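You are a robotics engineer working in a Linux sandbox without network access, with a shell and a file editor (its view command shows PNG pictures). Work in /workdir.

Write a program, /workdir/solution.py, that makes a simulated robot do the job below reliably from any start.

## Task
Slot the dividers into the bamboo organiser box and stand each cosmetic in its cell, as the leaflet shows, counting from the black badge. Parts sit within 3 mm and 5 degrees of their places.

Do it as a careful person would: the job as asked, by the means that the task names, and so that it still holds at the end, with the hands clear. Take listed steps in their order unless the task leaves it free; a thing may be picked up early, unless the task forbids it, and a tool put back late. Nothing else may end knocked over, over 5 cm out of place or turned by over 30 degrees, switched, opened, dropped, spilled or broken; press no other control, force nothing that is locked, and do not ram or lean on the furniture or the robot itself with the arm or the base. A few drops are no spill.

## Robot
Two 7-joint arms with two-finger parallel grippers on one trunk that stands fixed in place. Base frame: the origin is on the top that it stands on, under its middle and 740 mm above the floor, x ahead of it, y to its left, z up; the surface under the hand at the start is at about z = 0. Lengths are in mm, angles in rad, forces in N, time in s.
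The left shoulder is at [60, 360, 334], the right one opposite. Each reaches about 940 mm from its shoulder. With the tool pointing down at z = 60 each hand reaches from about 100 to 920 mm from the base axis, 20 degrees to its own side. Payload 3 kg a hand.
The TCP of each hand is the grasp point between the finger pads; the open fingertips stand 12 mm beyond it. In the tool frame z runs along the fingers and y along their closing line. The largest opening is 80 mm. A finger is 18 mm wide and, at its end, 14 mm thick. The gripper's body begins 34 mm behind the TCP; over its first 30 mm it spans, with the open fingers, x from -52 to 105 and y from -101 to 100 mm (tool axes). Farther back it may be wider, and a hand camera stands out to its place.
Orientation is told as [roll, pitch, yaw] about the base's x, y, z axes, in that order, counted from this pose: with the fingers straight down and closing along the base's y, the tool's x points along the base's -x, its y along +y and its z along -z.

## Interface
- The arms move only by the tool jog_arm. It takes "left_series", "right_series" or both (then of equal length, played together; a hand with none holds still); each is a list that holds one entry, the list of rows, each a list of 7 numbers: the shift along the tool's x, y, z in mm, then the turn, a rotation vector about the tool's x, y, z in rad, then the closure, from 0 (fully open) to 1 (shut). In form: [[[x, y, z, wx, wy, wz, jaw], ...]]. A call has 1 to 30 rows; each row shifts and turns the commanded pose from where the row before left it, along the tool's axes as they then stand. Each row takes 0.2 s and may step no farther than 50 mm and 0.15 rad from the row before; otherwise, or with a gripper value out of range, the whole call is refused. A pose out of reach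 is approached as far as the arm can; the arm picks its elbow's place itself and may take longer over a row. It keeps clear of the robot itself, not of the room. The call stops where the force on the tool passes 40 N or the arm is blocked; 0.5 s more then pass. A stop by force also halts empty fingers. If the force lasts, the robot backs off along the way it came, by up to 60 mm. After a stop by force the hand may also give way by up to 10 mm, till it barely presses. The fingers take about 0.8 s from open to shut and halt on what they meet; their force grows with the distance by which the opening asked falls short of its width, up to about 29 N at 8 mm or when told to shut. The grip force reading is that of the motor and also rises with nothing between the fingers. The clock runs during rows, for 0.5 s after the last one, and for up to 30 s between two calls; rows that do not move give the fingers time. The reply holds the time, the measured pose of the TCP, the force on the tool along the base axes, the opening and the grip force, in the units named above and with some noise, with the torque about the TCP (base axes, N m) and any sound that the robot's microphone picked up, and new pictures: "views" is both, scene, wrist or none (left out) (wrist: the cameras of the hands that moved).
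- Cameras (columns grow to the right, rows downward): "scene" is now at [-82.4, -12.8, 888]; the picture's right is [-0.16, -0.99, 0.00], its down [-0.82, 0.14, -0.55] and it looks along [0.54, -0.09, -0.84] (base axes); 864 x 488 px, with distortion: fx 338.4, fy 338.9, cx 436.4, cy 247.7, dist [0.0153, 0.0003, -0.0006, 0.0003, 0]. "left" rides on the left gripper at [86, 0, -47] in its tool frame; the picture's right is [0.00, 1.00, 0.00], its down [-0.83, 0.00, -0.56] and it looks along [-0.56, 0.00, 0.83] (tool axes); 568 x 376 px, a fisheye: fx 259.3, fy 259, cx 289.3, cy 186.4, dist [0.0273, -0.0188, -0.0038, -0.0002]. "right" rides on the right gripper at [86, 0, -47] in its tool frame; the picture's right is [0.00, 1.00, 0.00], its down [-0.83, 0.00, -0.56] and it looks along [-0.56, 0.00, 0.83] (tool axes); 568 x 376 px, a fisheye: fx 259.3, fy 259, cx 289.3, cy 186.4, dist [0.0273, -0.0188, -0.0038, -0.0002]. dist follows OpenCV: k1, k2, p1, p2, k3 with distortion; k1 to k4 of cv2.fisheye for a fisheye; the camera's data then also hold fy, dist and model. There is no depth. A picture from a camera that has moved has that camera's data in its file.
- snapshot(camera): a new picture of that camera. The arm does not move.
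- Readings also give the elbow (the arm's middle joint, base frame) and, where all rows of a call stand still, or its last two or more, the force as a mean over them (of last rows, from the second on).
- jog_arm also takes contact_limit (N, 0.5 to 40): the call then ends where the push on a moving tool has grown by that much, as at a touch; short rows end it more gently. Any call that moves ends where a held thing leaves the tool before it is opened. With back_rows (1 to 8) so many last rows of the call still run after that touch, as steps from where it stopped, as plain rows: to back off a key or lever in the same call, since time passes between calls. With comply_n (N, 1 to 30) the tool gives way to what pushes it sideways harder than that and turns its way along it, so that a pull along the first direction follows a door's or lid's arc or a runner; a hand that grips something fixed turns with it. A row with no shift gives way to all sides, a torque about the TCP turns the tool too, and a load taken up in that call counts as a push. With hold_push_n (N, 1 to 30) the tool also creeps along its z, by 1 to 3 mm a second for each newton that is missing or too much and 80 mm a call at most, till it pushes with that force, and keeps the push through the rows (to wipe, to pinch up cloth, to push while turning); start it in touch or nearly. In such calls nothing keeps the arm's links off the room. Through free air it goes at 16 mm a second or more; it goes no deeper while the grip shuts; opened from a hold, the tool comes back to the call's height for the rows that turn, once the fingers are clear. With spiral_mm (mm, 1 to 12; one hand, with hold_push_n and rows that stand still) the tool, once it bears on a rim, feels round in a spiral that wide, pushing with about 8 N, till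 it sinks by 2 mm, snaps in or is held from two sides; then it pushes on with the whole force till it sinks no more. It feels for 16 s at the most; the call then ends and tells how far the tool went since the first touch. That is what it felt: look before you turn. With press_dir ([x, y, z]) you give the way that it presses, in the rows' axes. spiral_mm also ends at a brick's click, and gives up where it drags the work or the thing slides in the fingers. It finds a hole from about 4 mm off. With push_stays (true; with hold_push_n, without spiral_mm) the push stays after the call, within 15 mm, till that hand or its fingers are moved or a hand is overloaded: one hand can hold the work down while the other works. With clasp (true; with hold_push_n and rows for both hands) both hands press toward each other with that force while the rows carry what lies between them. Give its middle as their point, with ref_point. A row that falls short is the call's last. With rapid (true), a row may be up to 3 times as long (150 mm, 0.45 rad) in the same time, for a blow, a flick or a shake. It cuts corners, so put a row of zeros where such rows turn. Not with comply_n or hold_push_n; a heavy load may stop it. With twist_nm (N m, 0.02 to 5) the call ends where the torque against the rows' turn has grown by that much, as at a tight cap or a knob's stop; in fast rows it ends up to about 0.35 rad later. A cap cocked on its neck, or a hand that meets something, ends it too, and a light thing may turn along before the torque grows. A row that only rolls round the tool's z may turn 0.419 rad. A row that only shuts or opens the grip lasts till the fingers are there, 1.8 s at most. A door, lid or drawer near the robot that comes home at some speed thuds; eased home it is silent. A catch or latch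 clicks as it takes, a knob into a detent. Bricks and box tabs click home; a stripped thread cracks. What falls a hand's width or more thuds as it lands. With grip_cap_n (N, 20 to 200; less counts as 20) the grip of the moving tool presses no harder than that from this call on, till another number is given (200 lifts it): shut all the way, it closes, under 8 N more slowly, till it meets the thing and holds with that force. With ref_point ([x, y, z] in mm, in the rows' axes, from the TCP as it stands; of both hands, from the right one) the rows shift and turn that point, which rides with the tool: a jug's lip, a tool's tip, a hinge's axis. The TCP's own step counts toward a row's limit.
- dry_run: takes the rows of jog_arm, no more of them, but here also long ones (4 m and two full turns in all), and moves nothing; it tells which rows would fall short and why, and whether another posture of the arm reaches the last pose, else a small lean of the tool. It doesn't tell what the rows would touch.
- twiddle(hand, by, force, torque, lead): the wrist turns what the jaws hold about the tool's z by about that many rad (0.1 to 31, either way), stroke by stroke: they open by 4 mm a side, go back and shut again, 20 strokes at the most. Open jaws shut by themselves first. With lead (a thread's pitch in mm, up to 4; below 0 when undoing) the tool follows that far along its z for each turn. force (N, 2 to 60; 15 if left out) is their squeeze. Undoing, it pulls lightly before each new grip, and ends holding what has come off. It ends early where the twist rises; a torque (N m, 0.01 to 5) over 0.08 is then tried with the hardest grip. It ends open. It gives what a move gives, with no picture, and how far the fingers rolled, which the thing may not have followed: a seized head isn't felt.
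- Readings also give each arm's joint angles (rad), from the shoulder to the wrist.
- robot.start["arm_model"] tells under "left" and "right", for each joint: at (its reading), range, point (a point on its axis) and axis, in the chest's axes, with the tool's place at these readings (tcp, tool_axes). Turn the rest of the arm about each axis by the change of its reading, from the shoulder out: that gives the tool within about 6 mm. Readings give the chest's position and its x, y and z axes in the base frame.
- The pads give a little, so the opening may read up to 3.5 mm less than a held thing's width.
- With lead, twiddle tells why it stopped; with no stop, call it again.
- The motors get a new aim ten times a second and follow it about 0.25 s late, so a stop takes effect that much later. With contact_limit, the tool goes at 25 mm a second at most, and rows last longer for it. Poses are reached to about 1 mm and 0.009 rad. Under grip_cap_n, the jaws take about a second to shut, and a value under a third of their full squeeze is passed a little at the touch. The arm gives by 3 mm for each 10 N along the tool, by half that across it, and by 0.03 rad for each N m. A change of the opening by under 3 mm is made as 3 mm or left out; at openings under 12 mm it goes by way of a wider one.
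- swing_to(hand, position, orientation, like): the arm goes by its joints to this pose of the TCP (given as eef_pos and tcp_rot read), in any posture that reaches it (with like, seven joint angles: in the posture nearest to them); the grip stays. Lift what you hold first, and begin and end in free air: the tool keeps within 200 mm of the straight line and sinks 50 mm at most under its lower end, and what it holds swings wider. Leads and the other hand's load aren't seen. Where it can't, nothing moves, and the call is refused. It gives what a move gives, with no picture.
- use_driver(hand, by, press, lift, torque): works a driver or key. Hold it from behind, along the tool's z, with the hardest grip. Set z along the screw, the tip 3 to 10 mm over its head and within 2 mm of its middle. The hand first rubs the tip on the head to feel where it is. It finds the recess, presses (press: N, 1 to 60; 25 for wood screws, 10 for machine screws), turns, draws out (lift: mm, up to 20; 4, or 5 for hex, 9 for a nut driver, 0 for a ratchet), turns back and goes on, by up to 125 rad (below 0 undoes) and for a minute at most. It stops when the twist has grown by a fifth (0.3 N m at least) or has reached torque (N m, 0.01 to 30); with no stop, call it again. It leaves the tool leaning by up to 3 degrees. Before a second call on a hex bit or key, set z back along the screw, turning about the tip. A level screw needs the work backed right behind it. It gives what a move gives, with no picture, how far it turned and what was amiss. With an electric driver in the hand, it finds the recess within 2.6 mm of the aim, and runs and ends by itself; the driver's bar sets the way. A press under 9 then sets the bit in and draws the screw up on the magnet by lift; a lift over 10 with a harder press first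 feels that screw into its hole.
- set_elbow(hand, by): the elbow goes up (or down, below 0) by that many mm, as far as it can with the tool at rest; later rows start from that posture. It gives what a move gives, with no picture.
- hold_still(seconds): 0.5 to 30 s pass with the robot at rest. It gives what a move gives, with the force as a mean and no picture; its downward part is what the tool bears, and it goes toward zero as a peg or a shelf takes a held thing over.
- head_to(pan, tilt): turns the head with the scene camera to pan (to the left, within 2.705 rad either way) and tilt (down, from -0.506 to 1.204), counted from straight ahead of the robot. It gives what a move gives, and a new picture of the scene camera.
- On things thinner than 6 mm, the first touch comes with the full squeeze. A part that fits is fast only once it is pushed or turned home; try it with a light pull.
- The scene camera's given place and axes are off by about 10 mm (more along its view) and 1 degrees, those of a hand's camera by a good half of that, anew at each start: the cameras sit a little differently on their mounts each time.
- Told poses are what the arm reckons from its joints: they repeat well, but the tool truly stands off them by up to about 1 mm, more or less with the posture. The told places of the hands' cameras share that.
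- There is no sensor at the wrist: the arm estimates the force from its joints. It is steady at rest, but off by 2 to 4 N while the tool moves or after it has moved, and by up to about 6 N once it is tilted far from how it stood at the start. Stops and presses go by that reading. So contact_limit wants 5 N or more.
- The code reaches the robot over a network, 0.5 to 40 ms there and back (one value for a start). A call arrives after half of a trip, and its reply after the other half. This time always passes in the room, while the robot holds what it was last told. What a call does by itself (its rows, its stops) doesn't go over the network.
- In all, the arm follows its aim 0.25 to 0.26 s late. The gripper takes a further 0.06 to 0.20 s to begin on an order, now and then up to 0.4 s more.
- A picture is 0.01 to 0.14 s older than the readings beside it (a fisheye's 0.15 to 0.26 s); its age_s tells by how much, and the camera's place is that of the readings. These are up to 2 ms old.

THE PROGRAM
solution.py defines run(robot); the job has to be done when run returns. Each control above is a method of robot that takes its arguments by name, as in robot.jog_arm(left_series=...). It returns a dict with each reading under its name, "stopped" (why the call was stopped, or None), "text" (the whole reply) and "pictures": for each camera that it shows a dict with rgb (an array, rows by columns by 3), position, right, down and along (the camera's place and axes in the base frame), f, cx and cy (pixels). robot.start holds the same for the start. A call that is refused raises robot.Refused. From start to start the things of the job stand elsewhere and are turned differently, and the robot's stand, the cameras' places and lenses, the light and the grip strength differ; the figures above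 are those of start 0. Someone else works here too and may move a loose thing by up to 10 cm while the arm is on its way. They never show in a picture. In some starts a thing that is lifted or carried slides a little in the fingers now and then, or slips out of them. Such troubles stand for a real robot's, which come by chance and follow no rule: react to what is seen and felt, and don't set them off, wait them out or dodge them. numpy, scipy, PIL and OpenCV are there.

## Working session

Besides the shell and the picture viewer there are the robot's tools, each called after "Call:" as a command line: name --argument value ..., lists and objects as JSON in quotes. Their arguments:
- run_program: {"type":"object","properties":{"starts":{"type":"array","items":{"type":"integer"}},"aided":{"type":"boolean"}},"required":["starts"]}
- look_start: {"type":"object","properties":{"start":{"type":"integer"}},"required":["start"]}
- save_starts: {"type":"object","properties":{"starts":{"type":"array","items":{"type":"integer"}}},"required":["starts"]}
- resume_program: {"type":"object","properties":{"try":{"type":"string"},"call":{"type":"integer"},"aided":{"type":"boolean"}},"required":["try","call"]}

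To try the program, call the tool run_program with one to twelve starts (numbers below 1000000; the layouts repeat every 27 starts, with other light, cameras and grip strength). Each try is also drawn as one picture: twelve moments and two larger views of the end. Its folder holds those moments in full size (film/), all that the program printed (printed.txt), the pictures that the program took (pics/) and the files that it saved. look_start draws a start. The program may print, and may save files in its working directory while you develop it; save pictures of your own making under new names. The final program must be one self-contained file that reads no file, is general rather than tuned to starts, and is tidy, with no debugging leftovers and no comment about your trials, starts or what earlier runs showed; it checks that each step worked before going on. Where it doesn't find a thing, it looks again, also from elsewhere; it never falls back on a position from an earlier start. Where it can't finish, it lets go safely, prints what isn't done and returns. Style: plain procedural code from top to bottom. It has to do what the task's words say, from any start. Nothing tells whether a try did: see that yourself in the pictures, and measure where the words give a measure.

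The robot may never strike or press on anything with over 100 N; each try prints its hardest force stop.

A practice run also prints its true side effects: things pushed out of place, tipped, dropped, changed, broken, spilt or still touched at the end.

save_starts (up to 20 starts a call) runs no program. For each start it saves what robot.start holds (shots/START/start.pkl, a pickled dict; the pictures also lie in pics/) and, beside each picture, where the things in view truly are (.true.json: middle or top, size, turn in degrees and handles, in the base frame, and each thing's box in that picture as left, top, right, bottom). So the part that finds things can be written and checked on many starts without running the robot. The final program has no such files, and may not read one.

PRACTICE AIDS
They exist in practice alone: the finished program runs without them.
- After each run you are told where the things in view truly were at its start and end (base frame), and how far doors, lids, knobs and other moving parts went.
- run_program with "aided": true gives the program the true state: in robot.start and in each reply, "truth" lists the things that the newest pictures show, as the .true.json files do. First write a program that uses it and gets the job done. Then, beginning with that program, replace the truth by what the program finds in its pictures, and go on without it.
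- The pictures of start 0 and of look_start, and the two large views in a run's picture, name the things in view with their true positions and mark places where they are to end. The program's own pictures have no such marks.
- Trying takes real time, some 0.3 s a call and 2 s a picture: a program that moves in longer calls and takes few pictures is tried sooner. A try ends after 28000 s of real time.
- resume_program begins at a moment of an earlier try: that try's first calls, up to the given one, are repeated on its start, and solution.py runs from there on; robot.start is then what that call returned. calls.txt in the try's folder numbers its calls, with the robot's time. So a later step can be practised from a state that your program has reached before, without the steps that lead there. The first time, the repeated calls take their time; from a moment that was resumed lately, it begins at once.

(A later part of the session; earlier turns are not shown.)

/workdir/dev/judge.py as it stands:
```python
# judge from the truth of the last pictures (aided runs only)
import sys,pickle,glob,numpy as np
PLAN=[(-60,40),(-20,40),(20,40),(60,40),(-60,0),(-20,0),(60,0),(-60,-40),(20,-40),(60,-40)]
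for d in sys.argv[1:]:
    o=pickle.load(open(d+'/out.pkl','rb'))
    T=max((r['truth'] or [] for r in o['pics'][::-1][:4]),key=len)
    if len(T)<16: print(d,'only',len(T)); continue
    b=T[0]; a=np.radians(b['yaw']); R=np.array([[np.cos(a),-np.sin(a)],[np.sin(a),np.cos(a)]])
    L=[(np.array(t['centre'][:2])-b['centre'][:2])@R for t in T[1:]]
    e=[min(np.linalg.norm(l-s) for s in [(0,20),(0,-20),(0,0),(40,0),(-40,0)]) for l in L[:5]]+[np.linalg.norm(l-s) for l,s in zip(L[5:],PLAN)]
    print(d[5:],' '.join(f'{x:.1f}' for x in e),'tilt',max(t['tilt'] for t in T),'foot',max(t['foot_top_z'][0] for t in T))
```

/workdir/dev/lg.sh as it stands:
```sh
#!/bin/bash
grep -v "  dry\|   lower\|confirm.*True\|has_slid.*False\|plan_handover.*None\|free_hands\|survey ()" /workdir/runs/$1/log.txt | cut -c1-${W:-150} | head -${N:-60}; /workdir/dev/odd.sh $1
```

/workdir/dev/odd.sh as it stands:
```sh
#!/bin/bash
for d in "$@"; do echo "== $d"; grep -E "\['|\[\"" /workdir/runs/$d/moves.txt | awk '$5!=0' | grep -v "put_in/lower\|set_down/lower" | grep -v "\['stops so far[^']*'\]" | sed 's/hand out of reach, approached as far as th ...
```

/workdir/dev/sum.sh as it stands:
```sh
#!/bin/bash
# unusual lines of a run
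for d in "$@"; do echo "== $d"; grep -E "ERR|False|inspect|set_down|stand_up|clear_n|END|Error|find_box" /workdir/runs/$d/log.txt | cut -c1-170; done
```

```bash
cd /workdir; python3 dev/judge.py runs/021*; N=90 dev/lg.sh 021_start12; dev/sum.sh 021_start13 021_start14
```

```text
021_start12 0.0 0.0 0.0 0.0 0.0 1.0 1.4 0.0 1.0 1.4 1.0 1.0 1.0 1.0 1.0 tilt 1 foot 14.0
021_start13 0.0 0.0 0.0 1.0 0.0 0.0 1.0 0.0 1.0 1.4 2.0 1.0 1.4 1.0 0.0 tilt 0 foot 14.0
021_start14 1.0 0.0 0.0 0.0 1.4 1.0 0.0 1.0 2.0 0.0 0.0 1.0 2.0 0.0 0.0 tilt 0 foot 14.0
  24 calibrate (left) -> 48.55 1.4s
  57 calibrate (right) -> 50.24 1.7s
  78 read_leaflet () -> ((-60,40),(-20,40),(20,40),(60,40),(-60,0),(-20,0),(60,0),(-60,-40),(20,-40),(60,-40)) 0.9s
 114    locate yellow balm <[615.1 120.9  38.4] y-155.5 t0.0> err[ 0.1  0.9 -0.6] true y90.0 t0 -> None m [0.73]
 114    locate blue balm <[540.2  50.5  38.4] y-134.1 t0.0> err[ 0.2  0.5 -0.6] true y90.0 t0 -> None m [0.8]
 114    locate green balm <[465.4 190.4  38.4] y-35.5 t0.0> err[ 0.4  0.4 -0.6] true y90.0 t0 -> None m [0.78]
 114    locate orange lipstick <[390.1 120.3  45.4] y79.0 t0.0> err[ 0.1  0.3 -0.6] true y90.0 t0 -> None m [0.87]
 114    locate red lipstick <[465.   50.6  45.4] y-18.1 t0.0> err[ 0.   0.6 -0.6] true y90.0 t0 -> None m [0.95]
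 114    locate pink lipstick <[615.  190.1  45.4] y58.7 t0.0> err[ 0.   0.1 -0.6] true y90.0 t0 -> None m [0.93]
 114    locate yellow varnish <[465.3 120.4  44.4] y4.5 t0.0> err[ 0.3  0.4 -0.6] true y90.0 t0 -> None m [0.93 0.38 0.36 0.38]
 114    locate purple varnish <[615.   50.5  44.4] y2.3 t0.0> err[-0.   0.5 -0.6] true y90.0 t0 -> None m [0.95]
 114    locate teal varnish <[390.2  50.7  44.4] y-85.5 t0.0> err[ 0.2  0.7 -0.6] true y90.0 t0 -> None m [0.92 0.47 0.39 0.48]
 114    locate red varnish <[540.1 120.4  44.4] y-65.7 t0.0> err[ 0.1  0.4 -0.6] true y90.0 t0 -> None m [0.93]
 114    locate black short divider <[ 395.1 -329.6   25.4] y90.1 t0.0> err[ 0.1  0.4 -0.6] true y90.0 t0 -> None m [0.73 0.18 0.28 0.23]
 114    locate black short divider <[ 505.2 -329.5   25.4] y-90.0 t0.0> err[ 0.2  0.5 -0.6] true y90.0 t0 -> None m [0.71 0.42 0.65 0.35]
 114    locate black short divider <[ 449.9 -329.7   25.4] y90.2 t0.0> err[-0.1  0.3 -0.6] true y90.0 t0 -> None m [0.76 0.28 0.24 0.21]
 114    locate white long divider <[ 565.  -329.9   25.4] y-90.1 t0.0> err[-0.   0.1 -0.6] true y90.0 t0 -> None m [0.76 0.6 ]
 114    locate white long divider <[ 619.7 -330.4   25.4] y89.9 t0.0> err[-0.3 -0.4 -0.6] true y90.0 t0 -> None m [0.75 0.6 ]
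 114 prepare () -> None 17.3s
 120    close_on white long divider <[ 565.1 -329.4   25.4] y-90.1 t0.0> err[ 0.1  0.6 -0.6] true y90.0 t0 -> None m [0.93 0.93]
 121 ERR deal_with the white long divider slipped out of the fingers
 176    locate white long divider <[ 566.5 -329.5   26.8] y-90.1 t6.8> err[0.5 0.5 0.8] true y90.0 t7 -> None m [0.56 0.58 0.53 0.48]
 182    close_on white long divider <[ 620.2 -329.3   25.4] y90.0 t0.0> err[ 0.2  0.7 -0.6] true y90.0 t0 -> None m [0.95 0.95]
 195 deal_with (white long divider) -> None 0.5s
 218    close_on white long divider <[ 566.5 -329.8   26.8] y-90.1 t6.5> err[-0.5  0.2  0.8] true y90.0 t7 -> None m [0.95 0.95]
 231 deal_with (white long divider) -> None 1.2s
 247 inspect ((white long divider,white long divider)) -> None 0.8s
 253    close_on black short divider <[ 505.2 -329.2   25.4] y-90.1 t0.0> err[ 0.2  0.8 -0.6] true y90.0 t0 -> None m [0.96 0.96]
 266 deal_with (black short divider) -> None 0.4s
 272    close_on black short divider <[ 450.3 -329.2   25.4] y89.8 t0.0> err[ 0.3  0.8 -0.6] true y90.0 t0 -> None m [0.95 0.95]
 273 ERR deal_with the black short divider slipped out of the fingers
 310    locate black short divider <[ 450.  -329.4   25.4] y90.1 t0.0> err[-0.   0.6 -0.6] true y90.0 t0 -> None m [0.34 0.27 0.25 0.39]
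 316    close_on black short divider <[ 395.  -329.3   25.4] y89.8 t0.0> err[ 0.   0.7 -0.6] true y90.0 t0 -> None m [0.98 0.98]
 329 deal_with (black short divider) -> None 0.5s
 335    close_on black short divider <[ 450.  -328.9   25.4] y89.9 t0.0> err[-0.   1.1 -0.6] true y90.0 t0 -> None m [0.97 0.97]
 340    has_slid black short divider <[560.6 -61.4  81.1] y-0.1 t0.2> err[0.6 0.6 3.1] true y0.0 t0 -> True m [1.]
 349    measure_grip black short divider <[560.6 -61.2 107.1] y-0.1 t0.4> err[0.6 0.8 0.1] true y0.0 t0 -> None m [0.29 0.22 0.38 1.  ]
 360 deal_with (black short divider) -> None 1.1s
 376 inspect ((black short divider,black short divider,black short divider)) -> None 0.7s
 384    close_on purple varnish <[614.5  49.9  44.4] y2.3 t0.0> err[-0.5 -0.1 -0.6] true y90.0 t0 -> None m [0.75 0.75]
 396 deal_with (purple varnish) -> None 0.6s
 402    close_on red varnish <[539.5 119.7  44.4] y-65.7 t0.0> err[-0.5 -0.3 -0.6] true y90.0 t0 -> None m [0.74 0.73]
 414 deal_with (red varnish) -> None 0.6s
 425    close_on teal varnish <[390.2  50.9  44.4] y-85.5 t0.0> err[ 0.2  0.9 -0.6] true y90.0 t0 -> None m [0.89 0.89]
 438 deal_with (teal varnish) -> None 0.7s
 445    close_on yellow varnish <[464.4 119.9  44.4] y4.5 t0.0> err[-0.6 -0.1 -0.6] true y90.0 t0 -> None m [0.89 0.89]
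 457    confirm yellow varnish <[518.8 -40.5  50.5] y90.2 t0.0> err[-0.2  0.5 -0.5] true y93.0 t0 -> False m [0.71]
 477 inspect ((yellow varnish)) -> None 0.8s
 477 deal_with (yellow varnish) -> None 1.4s
 485    close_on red lipstick <[464.4  50.2  45.4] y-18.1 t0.0> err[-0.6  0.2 -0.6] true y90.0 t0 -> None m [0.8  0.78]
 497 deal_with (red lipstick) -> None 0.6s
 510    close_on orange lipstick <[390.1 120.5  45.4] y79.0 t0.0> err[ 0.1  0.5 -0.6] true y90.0 t0 -> None m [0.91 0.9 ]
 527 deal_with (orange lipstick) -> None 0.7s
 574    close_on pink lipstick <[614.2 190.2  45.4] y58.7 t0.0> err[-0.8  0.2 -0.6] true y90.0 t0 -> None m [0.88 0.88]
 586 deal_with (pink lipstick) -> None 0.6s
 592    close_on blue balm <[539.1  50.1  38.4] y-134.1 t0.0> err[-0.9  0.1 -0.6] true y90.0 t0 -> None m [0.93 0.93]
 604 deal_with (blue balm) -> None 0.5s
 610    close_on yellow balm <[614.3 120.9  38.4] y-155.5 t0.0> err[-0.7  0.9 -0.6] true y90.0 t0 -> None m [0.81 0.81]
 623 deal_with (yellow balm) -> None 0.6s
 629    close_on green balm <[465.2 189.7  38.4] y-35.5 t0.0> err[ 0.2 -0.3 -0.6] true y90.0 t0 -> None m [0.78 0.78]
 630 ERR deal_with the green balm slipped out of the fingers
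 672    locate green balm <[466.2 190.8  38.4] y-52.1 t0.0> err[ 0.2  0.8 -0.6] true y79.0 t0 -> None m [0.82]
 681    close_on green balm <[466.1 190.4  38.4] y-52.1 t0.0> err[ 0.1  0.4 -0.6] true y79.0 t0 -> None m [0.85 0.85]
 693    confirm green balm <[ 597.3 -159.8   44.5] y90.8 t0.0> err[-1.7  1.2 -0.5] true y102.0 t0 -> False m [0.88]
 716 inspect ((green balm)) -> None 0.8s
 716 deal_with (green balm) -> None 1.4s
 733    confirm yellow balm <[600.2 -37.9  44.5] y90.2 t0.0> err[ 0.2  0.1 -0.5] true y-69.0 t0 -> False m [0.85]
 733 inspect ((red varnish,teal varnish,purple varnish,yellow varnish,pink lipstick,red lipstick,orange lipstick,green balm,blue balm,yellow balm)) ->
 739    close_on yellow balm <[599.7 -38.2  44.5] y90.2 t0.0> err[-0.3 -0.2 -0.5] true y-69.0 t0 -> None m [0.96 0.96]
 744    has_slid yellow balm <[599.9 -40.4 109.8] y-179.9 t0.0> err[-0.1  0.6 -0.2] true y20.0 t1 -> True m [0.7]
 752    measure_grip yellow balm <[599.4 -41.  124.1] y-179.9 t0.5> err[-0.6 -0.   0.1] true y20.0 t1 -> None m [0.51 0.56 0.38 0.67]
 762 deal_with (yellow balm) -> None 1.1s
 778 inspect ((red varnish,teal varnish,purple varnish,yellow varnish,pink lipstick,red lipstick,orange lipstick,green balm,blue balm,yellow balm)) ->
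 780 END clock 1310.3 cpu 50 pics 147
== 021_start12
121 189.2 attempt/deal_with/pick_up right 6 [564.5, -330.3, 94.9] [0.0, 0.0, 1.569] [1.2, -1.4, -1.1] 0.0 [0.2, 0.3, -0.1, 2.4, 0.1, 0.5, -1.6] ['stopped in row 6 (right hand): the held thing left the tool; the commanded pose is now the measured one']
273 435.2 attempt/deal_with/pick_up right 6 [449.6, -329.4, 86.1] [-0.002, 0.0, 1.569] [0.2, -0.3, -1.1] 0.0 [0.3, 0.1, -0.2, 2.7, 0.1, 0.3, -1.5] ['stopped in row 5 (right hand): the held thing left the tool; the commanded pose is now the measured one']
630 1051.0 attempt/deal_with/pick_up left 6 [465.3, 190.8, 118.8] [0.003, -0.002, -1.149] [-1.0, 2.0, 0.6] 0.0 [0.4, 0.1, -0.0, 2.6, 0.0, 0.4, -0.8] ['stopped in row 6 (left hand): the held thing left the tool; the commanded pose is now the measured one']
== 021_start13
 124    has_slid white long divider <[ 539.9 -100.2   81.9] y-90.1 t0.0> err[-0.1 -0.2 -0.1] true y90.0 t0 -> False m [0.91]
 143    has_slid white long divider <[ 579.7 -100.4   81.1] y90.3 t0.3> err[-0.3  0.6  0.1] true y90.0 t0 -> False m [0.91]
 168 inspect ((white long divider,white long divider)) -> None 0.7s
 179    has_slid black short divider <[ 559.  -101.1   81.2] y-179.7 t0.0> err[ 1.  -0.1 -0.8] true y0.0 t0 -> False m [0.9]
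 198    has_slid black short divider <[ 559.2 -141.8   81. ] y0.0 t0.2> err[ 0.2  0.2 -0. ] true y180.0 t0 -> False m [0.92]
 217    has_slid black short divider <[558.4 -62.4  82. ] y0.6 t0.3> err[ 0.4 -0.4 -0. ] true y1.0 t0 -> False m [1.]
 241 inspect ((black short divider,black short divider,black short divider)) -> None 0.8s
 254    has_slid purple varnish <[518.9 -81.8 100.7] y0.4 t0.2> err[ 0.9  0.2 -0.3] true y92.0 t1 -> False m [0.77]
 272    has_slid red varnish <[ 518.5 -162.1  101.6] y-74.6 t0.1> err[ 0.5 -0.1 -0.4] true y92.0 t0 -> False m [0.89]
 294    has_slid teal varnish <[ 519.8 -121.7  101.3] y-14.2 t0.1> err[0.8 0.3 0.3] true y87.0 t2 -> False m [0.77]
 313    has_slid yellow varnish <[518.1 -41.2 100.2] y-0.0 t0.3> err[ 0.1 -0.2 -0.8] true y92.0 t0 -> False m [0.8]
 320    confirm yellow varnish <[518.5 -40.6  50.8] y90.5 t0.0> err[ 0.5  0.4 -0.2] true y92.0 t0 -> False m [0.73]
 341 inspect ((yellow varnish)) -> None 0.8s
 354    has_slid red lipstick <[ 558.6 -121.7  102.5] y127.9 t0.1> err[-0.4  0.3  0.5] true y115.0 t1 -> False m [0.89]
 378    has_slid orange lipstick <[558.7 -42.3 100.9] y-156.8 t0.1> err[-0.3 -0.3 -1.1] true y119.0 t0 -> False m [0.82]
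 397    has_slid pink lipstick <[ 558.9 -162.3  103. ] y-97.3 t0.2> err[-0.1 -0.3 -0. ] true y103.0 t1 -> False m [0.96]
 415    has_slid blue balm <[598.7 -81.2  95.1] y-89.2 t0.2> err[ 0.7 -0.2  0.1] true y89.0 t0 -> False m [0.92]
 433    has_slid yellow balm <[599.1 -41.2 125.2] y-66.8 t0.2> err[0.1 0.8 0.2] true y103.0 t1 -> False m [0.95]
 451    has_slid green balm <[ 599.  -161.   131.5] y-29.8 t0.3> err[-0.   1.  -0.5] true y111.0 t2 -> False m [0.79]
 480 inspect ((red varnish,teal varnish,purple varnish,yellow varnish,pink lipstick,red lipstick,orange lipstick,green balm,blue balm,yellow balm)) -> None 1.6s
 482 END clock 805.0 cpu 29 pics 87
== 021_start14
 162    has_slid white long divider <[ 580.3 -100.9   81.3] y-89.9 t0.2> err[ 0.3  0.1 -0.7] true y90.0 t0 -> False m [0.93]
 186 inspect ((white long divider,white long divider)) -> None 0.7s
 197    has_slid black short divider <[ 561.3 -100.7   81.3] y-0.4 t0.2> err[ 0.3  0.3 -0.7] true y180.0 t0 -> False m [0.88]
 216    has_slid black short divider <[ 561.5 -141.1   81.3] y-0.4 t0.3> err[ 0.5 -0.1 -0.7] true y0.0 t0 -> False m [1.]
 235    has_slid black short divider <[562.  -62.1  81.9] y179.6 t0.3> err[-0.  -0.1 -1.1] true y180.0 t0 -> False m [0.88]
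 260 inspect ((black short divider,black short divider,black short divider)) -> None 0.8s
 273    has_slid purple varnish <[522.  -80.1  99.2] y59.7 t0.3> err[-0.  -0.1 -0.8] true y88.0 t0 -> False m [0.78]
 291    has_slid red varnish <[ 520.5 -161.   101.2] y74.8 t0.3> err[0.5 0.  0.2] true y89.0 t0 -> False m [0.93]
 311    has_slid teal varnish <[ 521.7 -121.4  100.2] y-83.1 t0.2> err[ 0.7  0.6 -0.8] true y90.0 t0 -> False m [0.89]
 343    confirm yellow varnish <[522.1 -43.4  50.6] y89.6 t0.0> err[ 1.1 -0.4 -0.4] true y90.0 t0 -> False m [0.78]
 364 inspect ((yellow varnish)) -> None 0.8s
 377    has_slid red lipstick <[ 561.3 -121.   101.7] y-113.0 t0.2> err[ 0.3  0.  -0.3] true y123.0 t0 -> False m [0.85]
 400    has_slid orange lipstick <[562.6 -41.2 101. ] y67.1 t0.1> err[ 0.6 -0.2 -1. ] true y116.0 t1 -> False m [0.89]
 419    has_slid pink lipstick <[ 561.1 -161.3  102.8] y-68.2 t0.5> err[ 0.1 -0.3 -0.2] true y105.0 t0 -> False m [0.82]
 437    has_slid blue balm <[601.9 -81.4  94.6] y-75.5 t0.2> err[ 0.9 -0.4 -0.4] true y93.0 t0 -> False m [0.95]
 455    has_slid yellow balm <[602.  -41.9 109.2] y-105.4 t0.1> err[-0.   0.1 -0.8] true y-150.0 t0 -> False m [0.97]
 473    has_slid green balm <[ 600.4 -162.6  129.7] y-30.2 t0.1> err[-0.6  0.4 -0.3] true y110.0 t0 -> False m [0.95]
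 501 inspect ((red varnish,teal varnish,purple varnish,yellow varnish,pink lipstick,red lipstick,orange lipstick,green balm,blue balm,yellow balm)) -> None 1.5s
 503 END clock 833.0 cpu 31 pics 93
```

```bash
cd /workdir && awk '$1>=498 && $1<=545' runs/021_start12/moves.txt | cut -c1-230; awk '$1>=610 && $1<=625' runs/021_start12/log.txt | cut -c1-200;  awk '$1>=610 && $1<=625' runs/021_start12/moves.txt | cut -c1-200; awk '$1>=686 && $1<=695' runs/021_start12/moves.txt | cut -c1-200
```

```text
498 822.1 choose_grip/park/travel left 30 [379.7, 619.5, 370.7] [0.005, 0.002, 0.002] [0.3, 1.2, 0.7] 34.6 [-0.0, -0.5, -0.6, 2.4, -0.3, 1.2, -0.4] 
499 823.6 park/travel/move left 0 [380.3, 619.2, 371.3] [0.005, 0.003, 0.002] [-1.4, 1.8, 1.0] 34.6 [-0.6, -0.4, -0.1, 2.4, -0.0, 1.2, -0.6] ['left hand out of reach, approached as far as the arm can: row 1']
500 824.4 choose_grip/park/travel left 1 [380.1, 619.3, 371.5] [0.005, 0.003, 0.002] [-1.2, 1.9, 1.0] 34.6 [-0.6, -0.4, -0.1, 2.4, -0.0, 1.2, -0.6] 
502 831.6 pick_up/close_on/travel right 30 [389.9, 119.4, 158.3] [0.004, -0.002, 1.639] [2.1, -0.6, -1.1] 45.0 [-1.2, -0.6, 2.1, 2.1, 0.7, 0.9, -1.1] 
503 832.8 close_on/travel/move right 0 [390.3, 119.8, 158.5] [0.002, -0.002, 1.639] [2.3, -2.3, -1.1] 45.0 [-1.5, -0.4, 2.5, 2.1, 0.4, 0.7, -0.9] ['right hand out of reach, approached as far as the arm can: row 1']
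504 833.5 pick_up/close_on/travel right 1 [390.2, 119.7, 158.4] [0.004, -0.002, 1.639] [2.6, -2.2, -1.1] 45.0 [-1.5, -0.4, 2.5, 2.1, 0.4, 0.7, -0.9] 
505 834.6 close_on/travel/move right 0 [390.2, 119.8, 158.4] [0.004, -0.002, 1.639] [2.7, -1.5, -0.4] 45.0 [-1.8, -0.4, 2.7, 2.1, 0.2, 0.7, -0.8] ['right hand out of reach, approached as far as the arm can: row 1']
508 840.2 deal_with/pick_up/close_on right 18 [390.0, 119.5, 78.7] [0.004, -0.002, 1.639] [3.3, -0.6, -0.5] 45.0 [-1.6, -0.6, 2.5, 2.1, 0.6, 0.6, -1.1] 
509 841.3 deal_with/pick_up/close_on right 1 [390.0, 119.5, 78.7] [0.004, -0.002, 1.639] [3.5, -0.7, -0.4] 23.0 [-1.6, -0.6, 2.5, 2.1, 0.6, 0.6, -1.1] 
510 842.2 pick_up/close_on/move right 0 [389.7, 119.7, 78.7] [0.004, -0.004, 1.639] [2.8, -0.2, -0.1] 23.0 [-1.6, -0.6, 2.6, 2.1, 0.5, 0.6, -1.0] ['right hand out of reach, approached as far as the arm can: row 1']
511 844.0 attempt/deal_with/pick_up right 6 [390.1, 119.8, 133.8] [0.004, -0.002, 1.639] [0.9, -2.4, -1.0] 23.0 [-1.5, -0.5, 2.4, 2.1, 0.5, 0.7, -1.0] 
512 845.0 deal_with/pick_up/move right 0 [390.3, 119.8, 133.7] [0.004, -0.002, 1.639] [1.7, -0.9, -2.3] 22.7 [-1.6, -0.5, 2.5, 2.1, 0.4, 0.7, -1.0] ['right hand out of reach, approached as far as the arm can: row 1']
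514 848.1 line_up/hover_over/travel right 12 [560.3, -41.2, 134.9] [-0.002, 0.003, 2.225] [3.2, -1.1, 0.2] 22.7 [-2.0, -0.5, 2.5, 2.0, 0.4, 0.7, -2.0] 
515 849.1 hover_over/travel/move right 0 [560.2, -41.3, 134.9] [-0.002, 0.003, 2.225] [4.4, 0.3, -0.9] 22.7 [-2.1, -0.5, 2.6, 2.1, 0.3, 0.7, -1.9] ['right hand out of reach, approached as far as the arm can: row 1']
518 851.4 attempt/deal_with/put_in right 2 [560.2, -41.3, 134.7] [-0.002, 0.004, 2.234] [3.7, -0.2, -1.3] 22.7 [-2.1, -0.5, 2.7, 2.1, 0.3, 0.7, -1.9] 
519 852.5 deal_with/put_in/move right 0 [560.3, -41.5, 134.7] [-0.002, 0.004, 2.234] [1.0, 0.3, -1.7] 22.7 [-2.3, -0.4, 2.8, 2.1, 0.2, 0.7, -1.8] ['right hand out of reach, approached as far as the arm can: row 1']
520 856.2 deal_with/put_in/lower right 16 [560.3, -41.4, 91.5] [0.0, 0.003, 2.225] [2.4, 0.4, -0.3] 22.7 [-1.9, -0.6, 2.5, 2.0, 0.6, 0.7, -2.0] 
521 859.3 deal_with/put_in/lower right 13 [559.5, -41.6, 84.8] [0.0, 0.003, 2.225] [3.4, 0.9, -0.8] 22.7 [-1.9, -0.6, 2.5, 2.0, 0.6, 0.7, -2.0] ['stopped in row 13 (right hand): the force on the tool changed by as much as was aske
522 860.2 deal_with/put_in/let_go right 1 [559.5, -41.6, 84.7] [0.0, 0.003, 2.225] [3.4, 1.2, -1.0] 33.8 [-1.9, -0.6, 2.5, 2.0, 0.6, 0.7, -2.0] 
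523 861.5 put_in/let_go/move right 0 [559.7, -41.4, 85.0] [0.0, 0.003, 2.225] [3.8, -2.8, -1.1] 33.8 [-2.3, -0.5, 2.8, 2.0, 0.3, 0.6, -1.8] ['right hand out of reach, approached as far as the arm can: row 1']
524 863.8 deal_with/put_in/let_go right 9 [559.9, -41.2, 159.6] [0.0, 0.002, 2.225] [2.8, -0.4, -0.5] 33.8 [-2.0, -0.4, 2.5, 2.0, 0.4, 0.8, -1.9] 
525 864.9 put_in/let_go/move right 0 [559.8, -41.3, 159.4] [0.0, 0.003, 2.227] [-0.2, -1.7, -0.6] 33.8 [-2.2, -0.4, 2.8, 2.1, 0.2, 0.7, -1.8] ['right hand out of reach, approached as far as the arm can: row 1']
528 872.3 deal_with/park/travel right 27 [381.6, -620.4, 370.0] [0.002, 0.0, 0.004] [1.3, 1.6, -1.8] 33.8 [-2.6, 0.9, 2.2, 2.4, -0.7, 1.4, -0.1] 
529 873.4 park/travel/move right 0 [381.8, -620.5, 369.9] [0.002, 0.0, 0.005] [1.0, -0.8, -1.4] 33.8 [-2.8, 0.7, 2.3, 2.4, -0.5, 1.3, -0.2] ['right hand out of reach, approached as far as the arm can: row 1']
531 880.0 overview/look/travel right 28 [567.6, -25.2, 246.6] [0.0, -0.101, 2.932] [0.2, -1.0, 0.9] 59.8 [-0.5, 0.7, 1.3, 1.8, -0.7, 1.2, -1.9] 
532 881.7 look/travel/move right 0 [567.7, -24.8, 247.0] [-0.002, -0.103, 2.932] [1.5, 1.2, 0.1] 59.8 [0.1, 0.3, 0.5, 1.9, -0.1, 1.0, -2.3] ['right hand out of reach, approached as far as the arm can: row 1']
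535 889.2 look/park/travel right 28 [380.1, -621.0, 370.4] [0.002, 0.002, -0.005] [2.8, -0.2, 0.9] 59.8 [-0.8, -0.4, 0.1, 2.4, 0.0, 1.2, -0.7] 
537 896.0 overview/look/travel left 30 [567.1, 127.5, 245.4] [-0.004, -0.105, 2.932] [-0.6, 1.3, 0.8] 59.4 [0.3, 0.2, 0.1, 2.1, -0.0, 1.0, -2.9] 
538 896.7 overview/look/travel left 1 [567.0, 127.9, 245.4] [-0.004, -0.103, 2.934] [-0.7, 1.2, 0.5] 59.4 [0.3, 0.2, 0.1, 2.1, -0.0, 1.0, -2.9] 
542 904.0 overview/look/travel left 27 [441.9, 146.0, 245.6] [0.005, -0.096, -0.206] [0.5, 1.0, -0.8] 59.4 [0.3, -0.3, 0.3, 2.6, 0.1, 0.7, 0.3] 
545 909.9 look/park/travel left 20 [379.3, 619.7, 370.2] [0.002, -0.003, 0.0] [0.0, 2.6, 1.3] 59.4 [-0.2, -0.5, -0.5, 2.4, -0.2, 1.2, -0.5] 
 610    close_on yellow balm <[614.3 120.9  38.4] y-155.5 t0.0> err[-0.7  0.9 -0.6] true y90.0 t0 -> None m [0.81 0.81]
 616    has_slid yellow balm <[598.7 -40.6 129.3] y45.3 t0.2> err[-0.3 -1.6 -0.7] true y-69.0 t1 -> False m [0.87]
 619    lower yellow balm <[599.4 -40.2  44.5] y45.3 t0.2> err[-0.6 40.8 -0.5] true y89.0 t0 -> True m []
 623    confirm yellow balm <[600.2 -39.3  44.4] y90.3 t0.0> err[ 0.2 -1.3 -0.6] true y-69.0 t0 -> True m [0.88]
 623 deal_with (yellow balm) -> None 0.6s
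610 1012.9 deal_with/pick_up/close_on left 1 [615.2, 120.5, 64.0] [0.0, 0.003, -1.141] [-1.9, 0.0, 2.1] 28.1 [0.4, 0.6, 0.0, 2.0, -0.0, 0.6, -0.7] 
611 1014.6 attempt/deal_with/pick_up left 6 [615.1, 120.7, 118.4] [0.0, 0.003, -1.141] [-2.8, 2.9, -1.3] 28.1 [0.4, 0.5, 0.1, 2.0, -0.0, 0.7, -0.7] 
613 1020.1 line_up/hover_over/travel left 24 [598.3, -40.3, 154.9] [0.002, -0.002, 2.36] [-1.7, 0.4, 0.7] 28.1 [0.2, 0.6, 0.5, 1.7, -0.4, 0.9, -3.1] 
614 1021.2 hover_over/travel/move left 0 [598.2, -40.0, 154.7] [0.002, -0.002, 2.361] [-1.2, 0.5, 0.6] 28.1 [0.3, 0.6, 0.4, 1.7, -0.3, 0.9, -3.1] ['left hand out of reach, approached as far as the arm
617 1023.5 attempt/deal_with/put_in left 2 [599.1, -39.6, 154.7] [0.002, -0.002, 2.361] [-0.9, 0.6, -0.2] 28.1 [0.3, 0.6, 0.4, 1.7, -0.3, 0.9, -3.1] 
618 1029.6 deal_with/put_in/lower left 28 [599.2, -39.8, 77.0] [0.002, -0.002, 2.361] [-1.1, 1.4, 2.3] 28.1 [0.3, 0.7, 0.3, 1.7, -0.3, 0.7, -3.1] 
619 1032.8 deal_with/put_in/lower left 13 [599.0, -39.7, 70.0] [0.002, -0.002, 2.361] [-1.1, 1.0, 2.7] 28.1 [0.3, 0.8, 0.3, 1.7, -0.3, 0.7, -3.1] ['stopped in row 13 (left hand): the force on the tool
620 1033.8 deal_with/put_in/let_go left 1 [599.0, -39.7, 69.9] [0.002, -0.002, 2.361] [-1.0, 0.4, 2.2] 38.9 [0.3, 0.8, 0.3, 1.7, -0.3, 0.7, -3.1] 
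621 1036.1 deal_with/put_in/let_go left 9 [599.1, -39.7, 144.5] [0.002, -0.002, 2.361] [-0.9, 1.8, 0.7] 38.9 [0.3, 0.6, 0.4, 1.7, -0.3, 0.9, -3.1] 
625 1042.9 pick_up/close_on/travel left 23 [465.1, 190.5, 143.4] [0.002, -0.002, -1.147] [-1.9, 0.3, 1.5] 50.0 [0.4, 0.0, 0.0, 2.6, -0.0, 0.5, -0.7] 
687 1151.7 attempt/deal_with/put_in left 2 [600.8, -160.8, 154.8] [-0.005, 0.0, -0.78] [-2.6, -0.4, 0.7] 27.7 [0.7, 0.8, 0.1, 1.3, -0.1, 1.0, 0.0] 
688 1157.8 deal_with/put_in/lower left 28 [600.3, -160.8, 76.3] [-0.005, 0.0, -0.78] [-1.8, 0.5, 1.2] 27.7 [0.7, 1.0, 0.1, 1.3, -0.1, 0.9, 0.0] 
689 1160.9 deal_with/put_in/lower left 13 [600.3, -161.0, 69.0] [-0.003, 0.002, -0.778] [-2.1, 2.5, 7.6] 27.7 [0.7, 1.0, 0.1, 1.2, -0.1, 0.9, 0.0] 
690 1162.3 deal_with/put_in/let_go left 1 [600.1, -160.8, 68.9] [-0.005, 0.0, -0.78] [-0.3, 1.1, 0.8] 38.9 [0.7, 1.0, 0.1, 1.3, -0.1, 0.9, 0.0] 
691 1164.6 deal_with/put_in/let_go left 9 [600.4, -160.3, 140.7] [0.004, 0.004, -0.78] [-1.8, 1.2, 0.5] 38.9 [0.7, 0.9, 0.1, 1.3, -0.1, 1.0, 0.0] 
694 1172.6 look/park/travel left 30 [388.1, 587.2, 369.1] [0.002, 0.0, -0.031] [-0.9, -0.1, 0.8] 38.9 [-0.0, -0.6, -0.5, 2.5, -0.3, 1.2, -0.4] 
695 1173.6 park/travel/move left 0 [388.3, 587.0, 369.5] [0.003, 0.0, -0.031] [-0.3, 0.8, -0.4] 38.9 [-0.2, -0.5, -0.4, 2.5, -0.2, 1.2, -0.5] ['left hand out of reach, approached as far as the arm can
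```

```bash
cd /workdir && grep snapshot runs/020_start12/calls.txt | awk '{print NR, $0}' | awk '$3>280 && $3<480' | tr '\n' ';'; ls runs/020_start12/pics | grep png | sed -n 38,62p | tr '\n' ' '; cat dev/mont.py
```

```text
39 186 290.8 s snapshot;40 190 296.0 s snapshot;41 197 307.9 s snapshot;42 205 322.1 s snapshot;43 209 327.2 s snapshot;44 216 339.2 s snapshot;45 224 351.2 s snapshot;46 227 357.3 s snapshot;47 230 360.5 s snapshot;48 238 373.2 s snapshot;49 241 379.3 s snapshot;50 244 382.5 s snapshot;51 252 395.7 s snapshot;52 255 401.7 s snapshot;53 259 406.2 s snapshot;54 264 415.4 s snapshot;55 267 422.6 s snapshot;56 278 441.3 s snapshot;57 283 455.6 s snapshot;58 287 462.9 s snapshot;59 294 476.7 s snapshot;193_right.png 197_right.png 202_right.png 209_right.png 218_right.png 223_right.png 230_right.png 239_right.png 243_right.png 251_right.png 260_left.png 263_right.png 266_right.png 275_left.png 278_right.png 281_right.png 290_left.png 293_right.png 297_right.png 303_left.png 306_right.png 318_right.png 323_left.png 327_left.png 335_right.png import sys,cv2,numpy as np
def mont(ims,cols,out,scale=1):
    ims=[cv2.resize(i,None,fx=scale,fy=scale,interpolation=cv2.INTER_CUBIC if scale>1 else cv2.INTER_AREA) for i in ims]
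    h=max(i.shape[0] for i in ims);w=max(i.shape[1] for i in ims)
    rows=(len(ims)+cols-1)//cols
    g=np.zeros((h*rows,w*cols,3),np.uint8)
    for k,i in enumerate(ims):
        if i.ndim==2: i=cv2.cvtColor(i,cv2.COLOR_GRAY2BGR)
        g[k//cols*h:k//cols*h+i.shape[0],k%cols*w:k%cols*w+i.shape[1]]=i
    cv2.imwrite(out,g)
if __name__=='__main__':
    mont([cv2.imread(f) for f in sys.argv[4:]],int(sys.argv[2]),sys.argv[1],float(sys.argv[3]))
```

```bash
cd /workdir && sed -n 205,262p runs/020_start12/calls.txt | awk '{printf "%s %s %s; ", $1,$2,$4}'; cd runs/020_start12/pics; python3 ../../../dev/mont.py /workdir/dev/m.png 3 0.8 243_right.png 251_right.png 260_left.png 263_right.png 266_right.png 275_left.png 278_right.png 281_right.png 290_left.png
```

```text
205 322.1 snapshot; 206 322.2 dry_run; 207 326.0 jog_arm; 208 327.2 hold_still; 209 327.2 snapshot; 210 331.5 jog_arm; 211 332.6 jog_arm; 212 334.4 jog_arm; 213 334.4 dry_run; 214 338.0 jog_arm; 215 339.2 hold_still; 216 339.2 snapshot; 217 340.3 jog_arm; 218 342.1 jog_arm; 219 344.2 jog_arm; 220 345.2 jog_arm; 221 345.2 dry_run; 222 350.0 jog_arm; 223 351.2 hold_still; 224 351.2 snapshot; 225 356.1 jog_arm; 226 357.3 hold_still; 227 357.3 snapshot; 228 359.2 jog_arm; 229 360.5 hold_still; 230 360.5 snapshot; 231 361.5 jog_arm; 232 364.1 jog_arm; 233 366.2 jog_arm; 234 367.1 jog_arm; 235 367.2 dry_run; 236 371.9 jog_arm; 237 373.2 hold_still; 238 373.2 snapshot; 239 378.0 jog_arm; 240 379.2 hold_still; 241 379.3 snapshot; 242 381.2 jog_arm; 243 382.5 hold_still; 244 382.5 snapshot; 245 383.5 jog_arm; 246 386.5 jog_arm; 247 388.7 jog_arm; 248 389.6 jog_arm; 249 389.6 dry_run; 250 394.4 jog_arm; 251 395.6 hold_still; 252 395.7 snapshot; 253 400.5 jog_arm; 254 401.7 hold_still; 255 401.7 snapshot; 256 402.2 dry_run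; 257 404.9 jog_arm; 258 406.2 hold_still; 259 406.2 snapshot; 260 408.2 jog_arm; 261 408.2 dry_run; 262 414.1 jog_arm; 
```

View /workdir/dev/m.png

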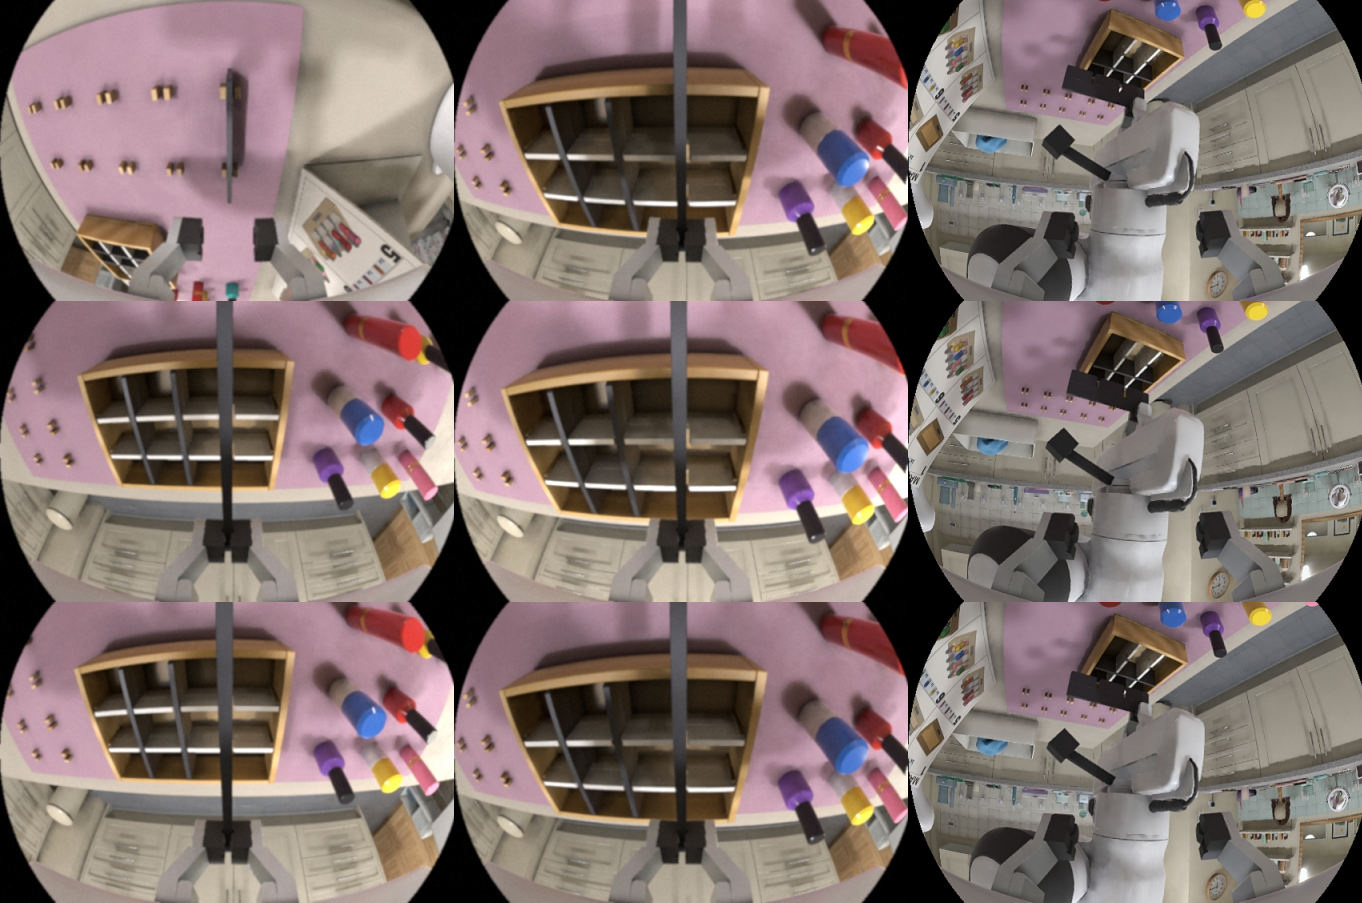

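```bash
cd /workdir && cat > dev/peek.py <<'E'
def run(robot):
    r=robot.hold_still(seconds=0.5)
    for h in('left','right'): print(h,r[h+'_eef_pos'],r[h+'_tcp_rot'],r[h+'_finger_gap'])
    seen=set()
    for c in('left','right'):
        for t in robot.snapshot(camera=c)['truth']:
            s=f"{t['name']} {t['centre']} y{t['yaw']} t{t['tilt']}"
            if s not in seen and (t['centre'][2]>55 or t['tilt']>2 or 'box' in t['name']): print(s)
            seen.add(s)
E
cp dev/peek.py solution.py
```

```text
(no output)
```

Call:
resume_program --try "020_start12" --call 216 --aided true

```text
start 12: the program ran to its end; ended at 340 s after 3 calls; force stops 0; side effects: organiser short2 is still touched; picture: runs/022_start12/film.png
truly, at the start (base frame, mm): bamboo organiser box middle [560.0, -100.0, 29.0], turned 90.0 degrees; long divider middle [620.0, -330.0, 26.0], turned 90.0 degrees; long divider middle [565.0, -330.0, 26.0], turned 90.0 degrees; short divider middle [505.0, -330.0, 26.0], turned 90.0 degrees; short divider middle [450.0, -330.0, 26.0], turned 90.0 degrees; short divider middle [395.0, -330.0, 26.0], turned 90.0 degrees; nail varnish middle [540.0, 120.0, 45.0], turned 90.0 degrees; nail varnish middle [390.0, 50.0, 45.0], turned 90.0 degrees; nail varnish middle [615.0, 50.0, 45.0], turned 90.0 degrees; nail varnish middle [465.0, 120.0, 45.0], turned 90.0 degrees; lipstick tube middle [615.0, 190.0, 46.0], turned 90.0 degrees; lipstick tube middle [465.0, 50.0, 46.0], turned 90.0 degrees; lipstick tube middle [390.0, 120.0, 46.0], turned 90.0 degrees; balm stick middle [465.0, 190.0, 39.0], turned 90.0 degrees; balm stick middle [540.0, 50.0, 39.0], turned 90.0 degrees; balm stick middle [615.0, 120.0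, 39.0], turned 90.0 degrees
truly, at the end (base frame, mm): bamboo organiser box middle [561.0, -101.0, 29.0], turned 90.0 degrees; long divider middle [582.0, -100.0, 32.0], turned 90.0 degrees; long divider middle [542.0, -100.0, 32.0], turned 90.0 degrees; short divider middle [562.0, -101.0, 32.0], turned 180.0 degrees; short divider middle [562.0, -140.0, 32.0], turned 180.0 degrees; short divider middle [518.0, -61.0, 70.0], turned 0.0 degrees; nail varnish middle [540.0, 120.0, 45.0], turned 90.0 degrees; nail varnish middle [390.0, 50.0, 45.0], turned 90.0 degrees; nail varnish middle [615.0, 50.0, 45.0], turned 90.0 degrees; nail varnish middle [465.0, 120.0, 45.0], turned 90.0 degrees; lipstick tube middle [615.0, 190.0, 46.0], turned 90.0 degrees; lipstick tube middle [465.0, 50.0, 46.0], turned 90.0 degrees; lipstick tube middle [390.0, 120.0, 46.0], turned 90.0 degrees; balm stick middle [465.0, 190.0, 39.0], turned 90.0 degrees; balm stick middle [540.0, 50.0, 39.0], turned 90.0 degrees; balm stick middle [615.0, 120.0, 39.0], turned 90.0 degrees
left [381.0, 620.3, 369.6] [0.002, -0.003, -0.001] 60.1
right [560.4, -61.0, 95.5] [0.004, 0.0, 0.004] 3.2
bamboo organiser box [561.0, -101.0, 29.0] y90.0 t0
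short divider [518.0, -61.0, 70.0] y0.0 t6
```

Call:
resume_program --try "020_start12" --call 212 --aided true

```text
start 12: the program ran to its end; ended at 335 s after 3 calls; force stops 0; side effects: organiser short2 is still touched; picture: runs/023_start12/film.png
truly, at the start (base frame, mm): bamboo organiser box middle [560.0, -100.0, 29.0], turned 90.0 degrees; long divider middle [620.0, -330.0, 26.0], turned 90.0 degrees; long divider middle [565.0, -330.0, 26.0], turned 90.0 degrees; short divider middle [505.0, -330.0, 26.0], turned 90.0 degrees; short divider middle [450.0, -330.0, 26.0], turned 90.0 degrees; short divider middle [395.0, -330.0, 26.0], turned 90.0 degrees; nail varnish middle [540.0, 120.0, 45.0], turned 90.0 degrees; nail varnish middle [390.0, 50.0, 45.0], turned 90.0 degrees; nail varnish middle [615.0, 50.0, 45.0], turned 90.0 degrees; nail varnish middle [465.0, 120.0, 45.0], turned 90.0 degrees; lipstick tube middle [615.0, 190.0, 46.0], turned 90.0 degrees; lipstick tube middle [465.0, 50.0, 46.0], turned 90.0 degrees; lipstick tube middle [390.0, 120.0, 46.0], turned 90.0 degrees; balm stick middle [465.0, 190.0, 39.0], turned 90.0 degrees; balm stick middle [540.0, 50.0, 39.0], turned 90.0 degrees; balm stick middle [615.0, 120.0, 39.0], turned 90.0 degrees
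truly, at the end (base frame, mm): bamboo organiser box middle [561.0, -101.0, 29.0], turned 90.0 degrees; long divider middle [581.0, -100.0, 32.0], turned 90.0 degrees; long divider middle [542.0, -100.0, 32.0], turned 90.0 degrees; short divider middle [562.0, -101.0, 32.0], turned 180.0 degrees; short divider middle [562.0, -140.0, 32.0], turned 180.0 degrees; short divider middle [394.0, -330.0, 81.0], turned 90.0 degrees; nail varnish middle [540.0, 120.0, 45.0], turned 90.0 degrees; nail varnish middle [390.0, 50.0, 45.0], turned 90.0 degrees; nail varnish middle [615.0, 50.0, 45.0], turned 90.0 degrees; nail varnish middle [465.0, 120.0, 45.0], turned 90.0 degrees; lipstick tube middle [615.0, 190.0, 46.0], turned 90.0 degrees; lipstick tube middle [465.0, 50.0, 46.0], turned 90.0 degrees; lipstick tube middle [390.0, 120.0, 46.0], turned 90.0 degrees; balm stick middle [465.0, 190.0, 39.0], turned 90.0 degrees; balm stick middle [540.0, 50.0, 39.0], turned 90.0 degrees; balm stick middle [615.0, 120.0, 39.0], turned 90.0 degrees
left [380.9, 620.4, 369.9] [0.002, -0.004, -0.002] 60.1
right [394.1, -330.1, 94.9] [0.0, -0.002, 1.569] 3.2
bamboo organiser box [561.0, -101.0, 29.0] y90.0 t0
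short divider [394.0, -330.0, 81.0] y90.0 t0
```

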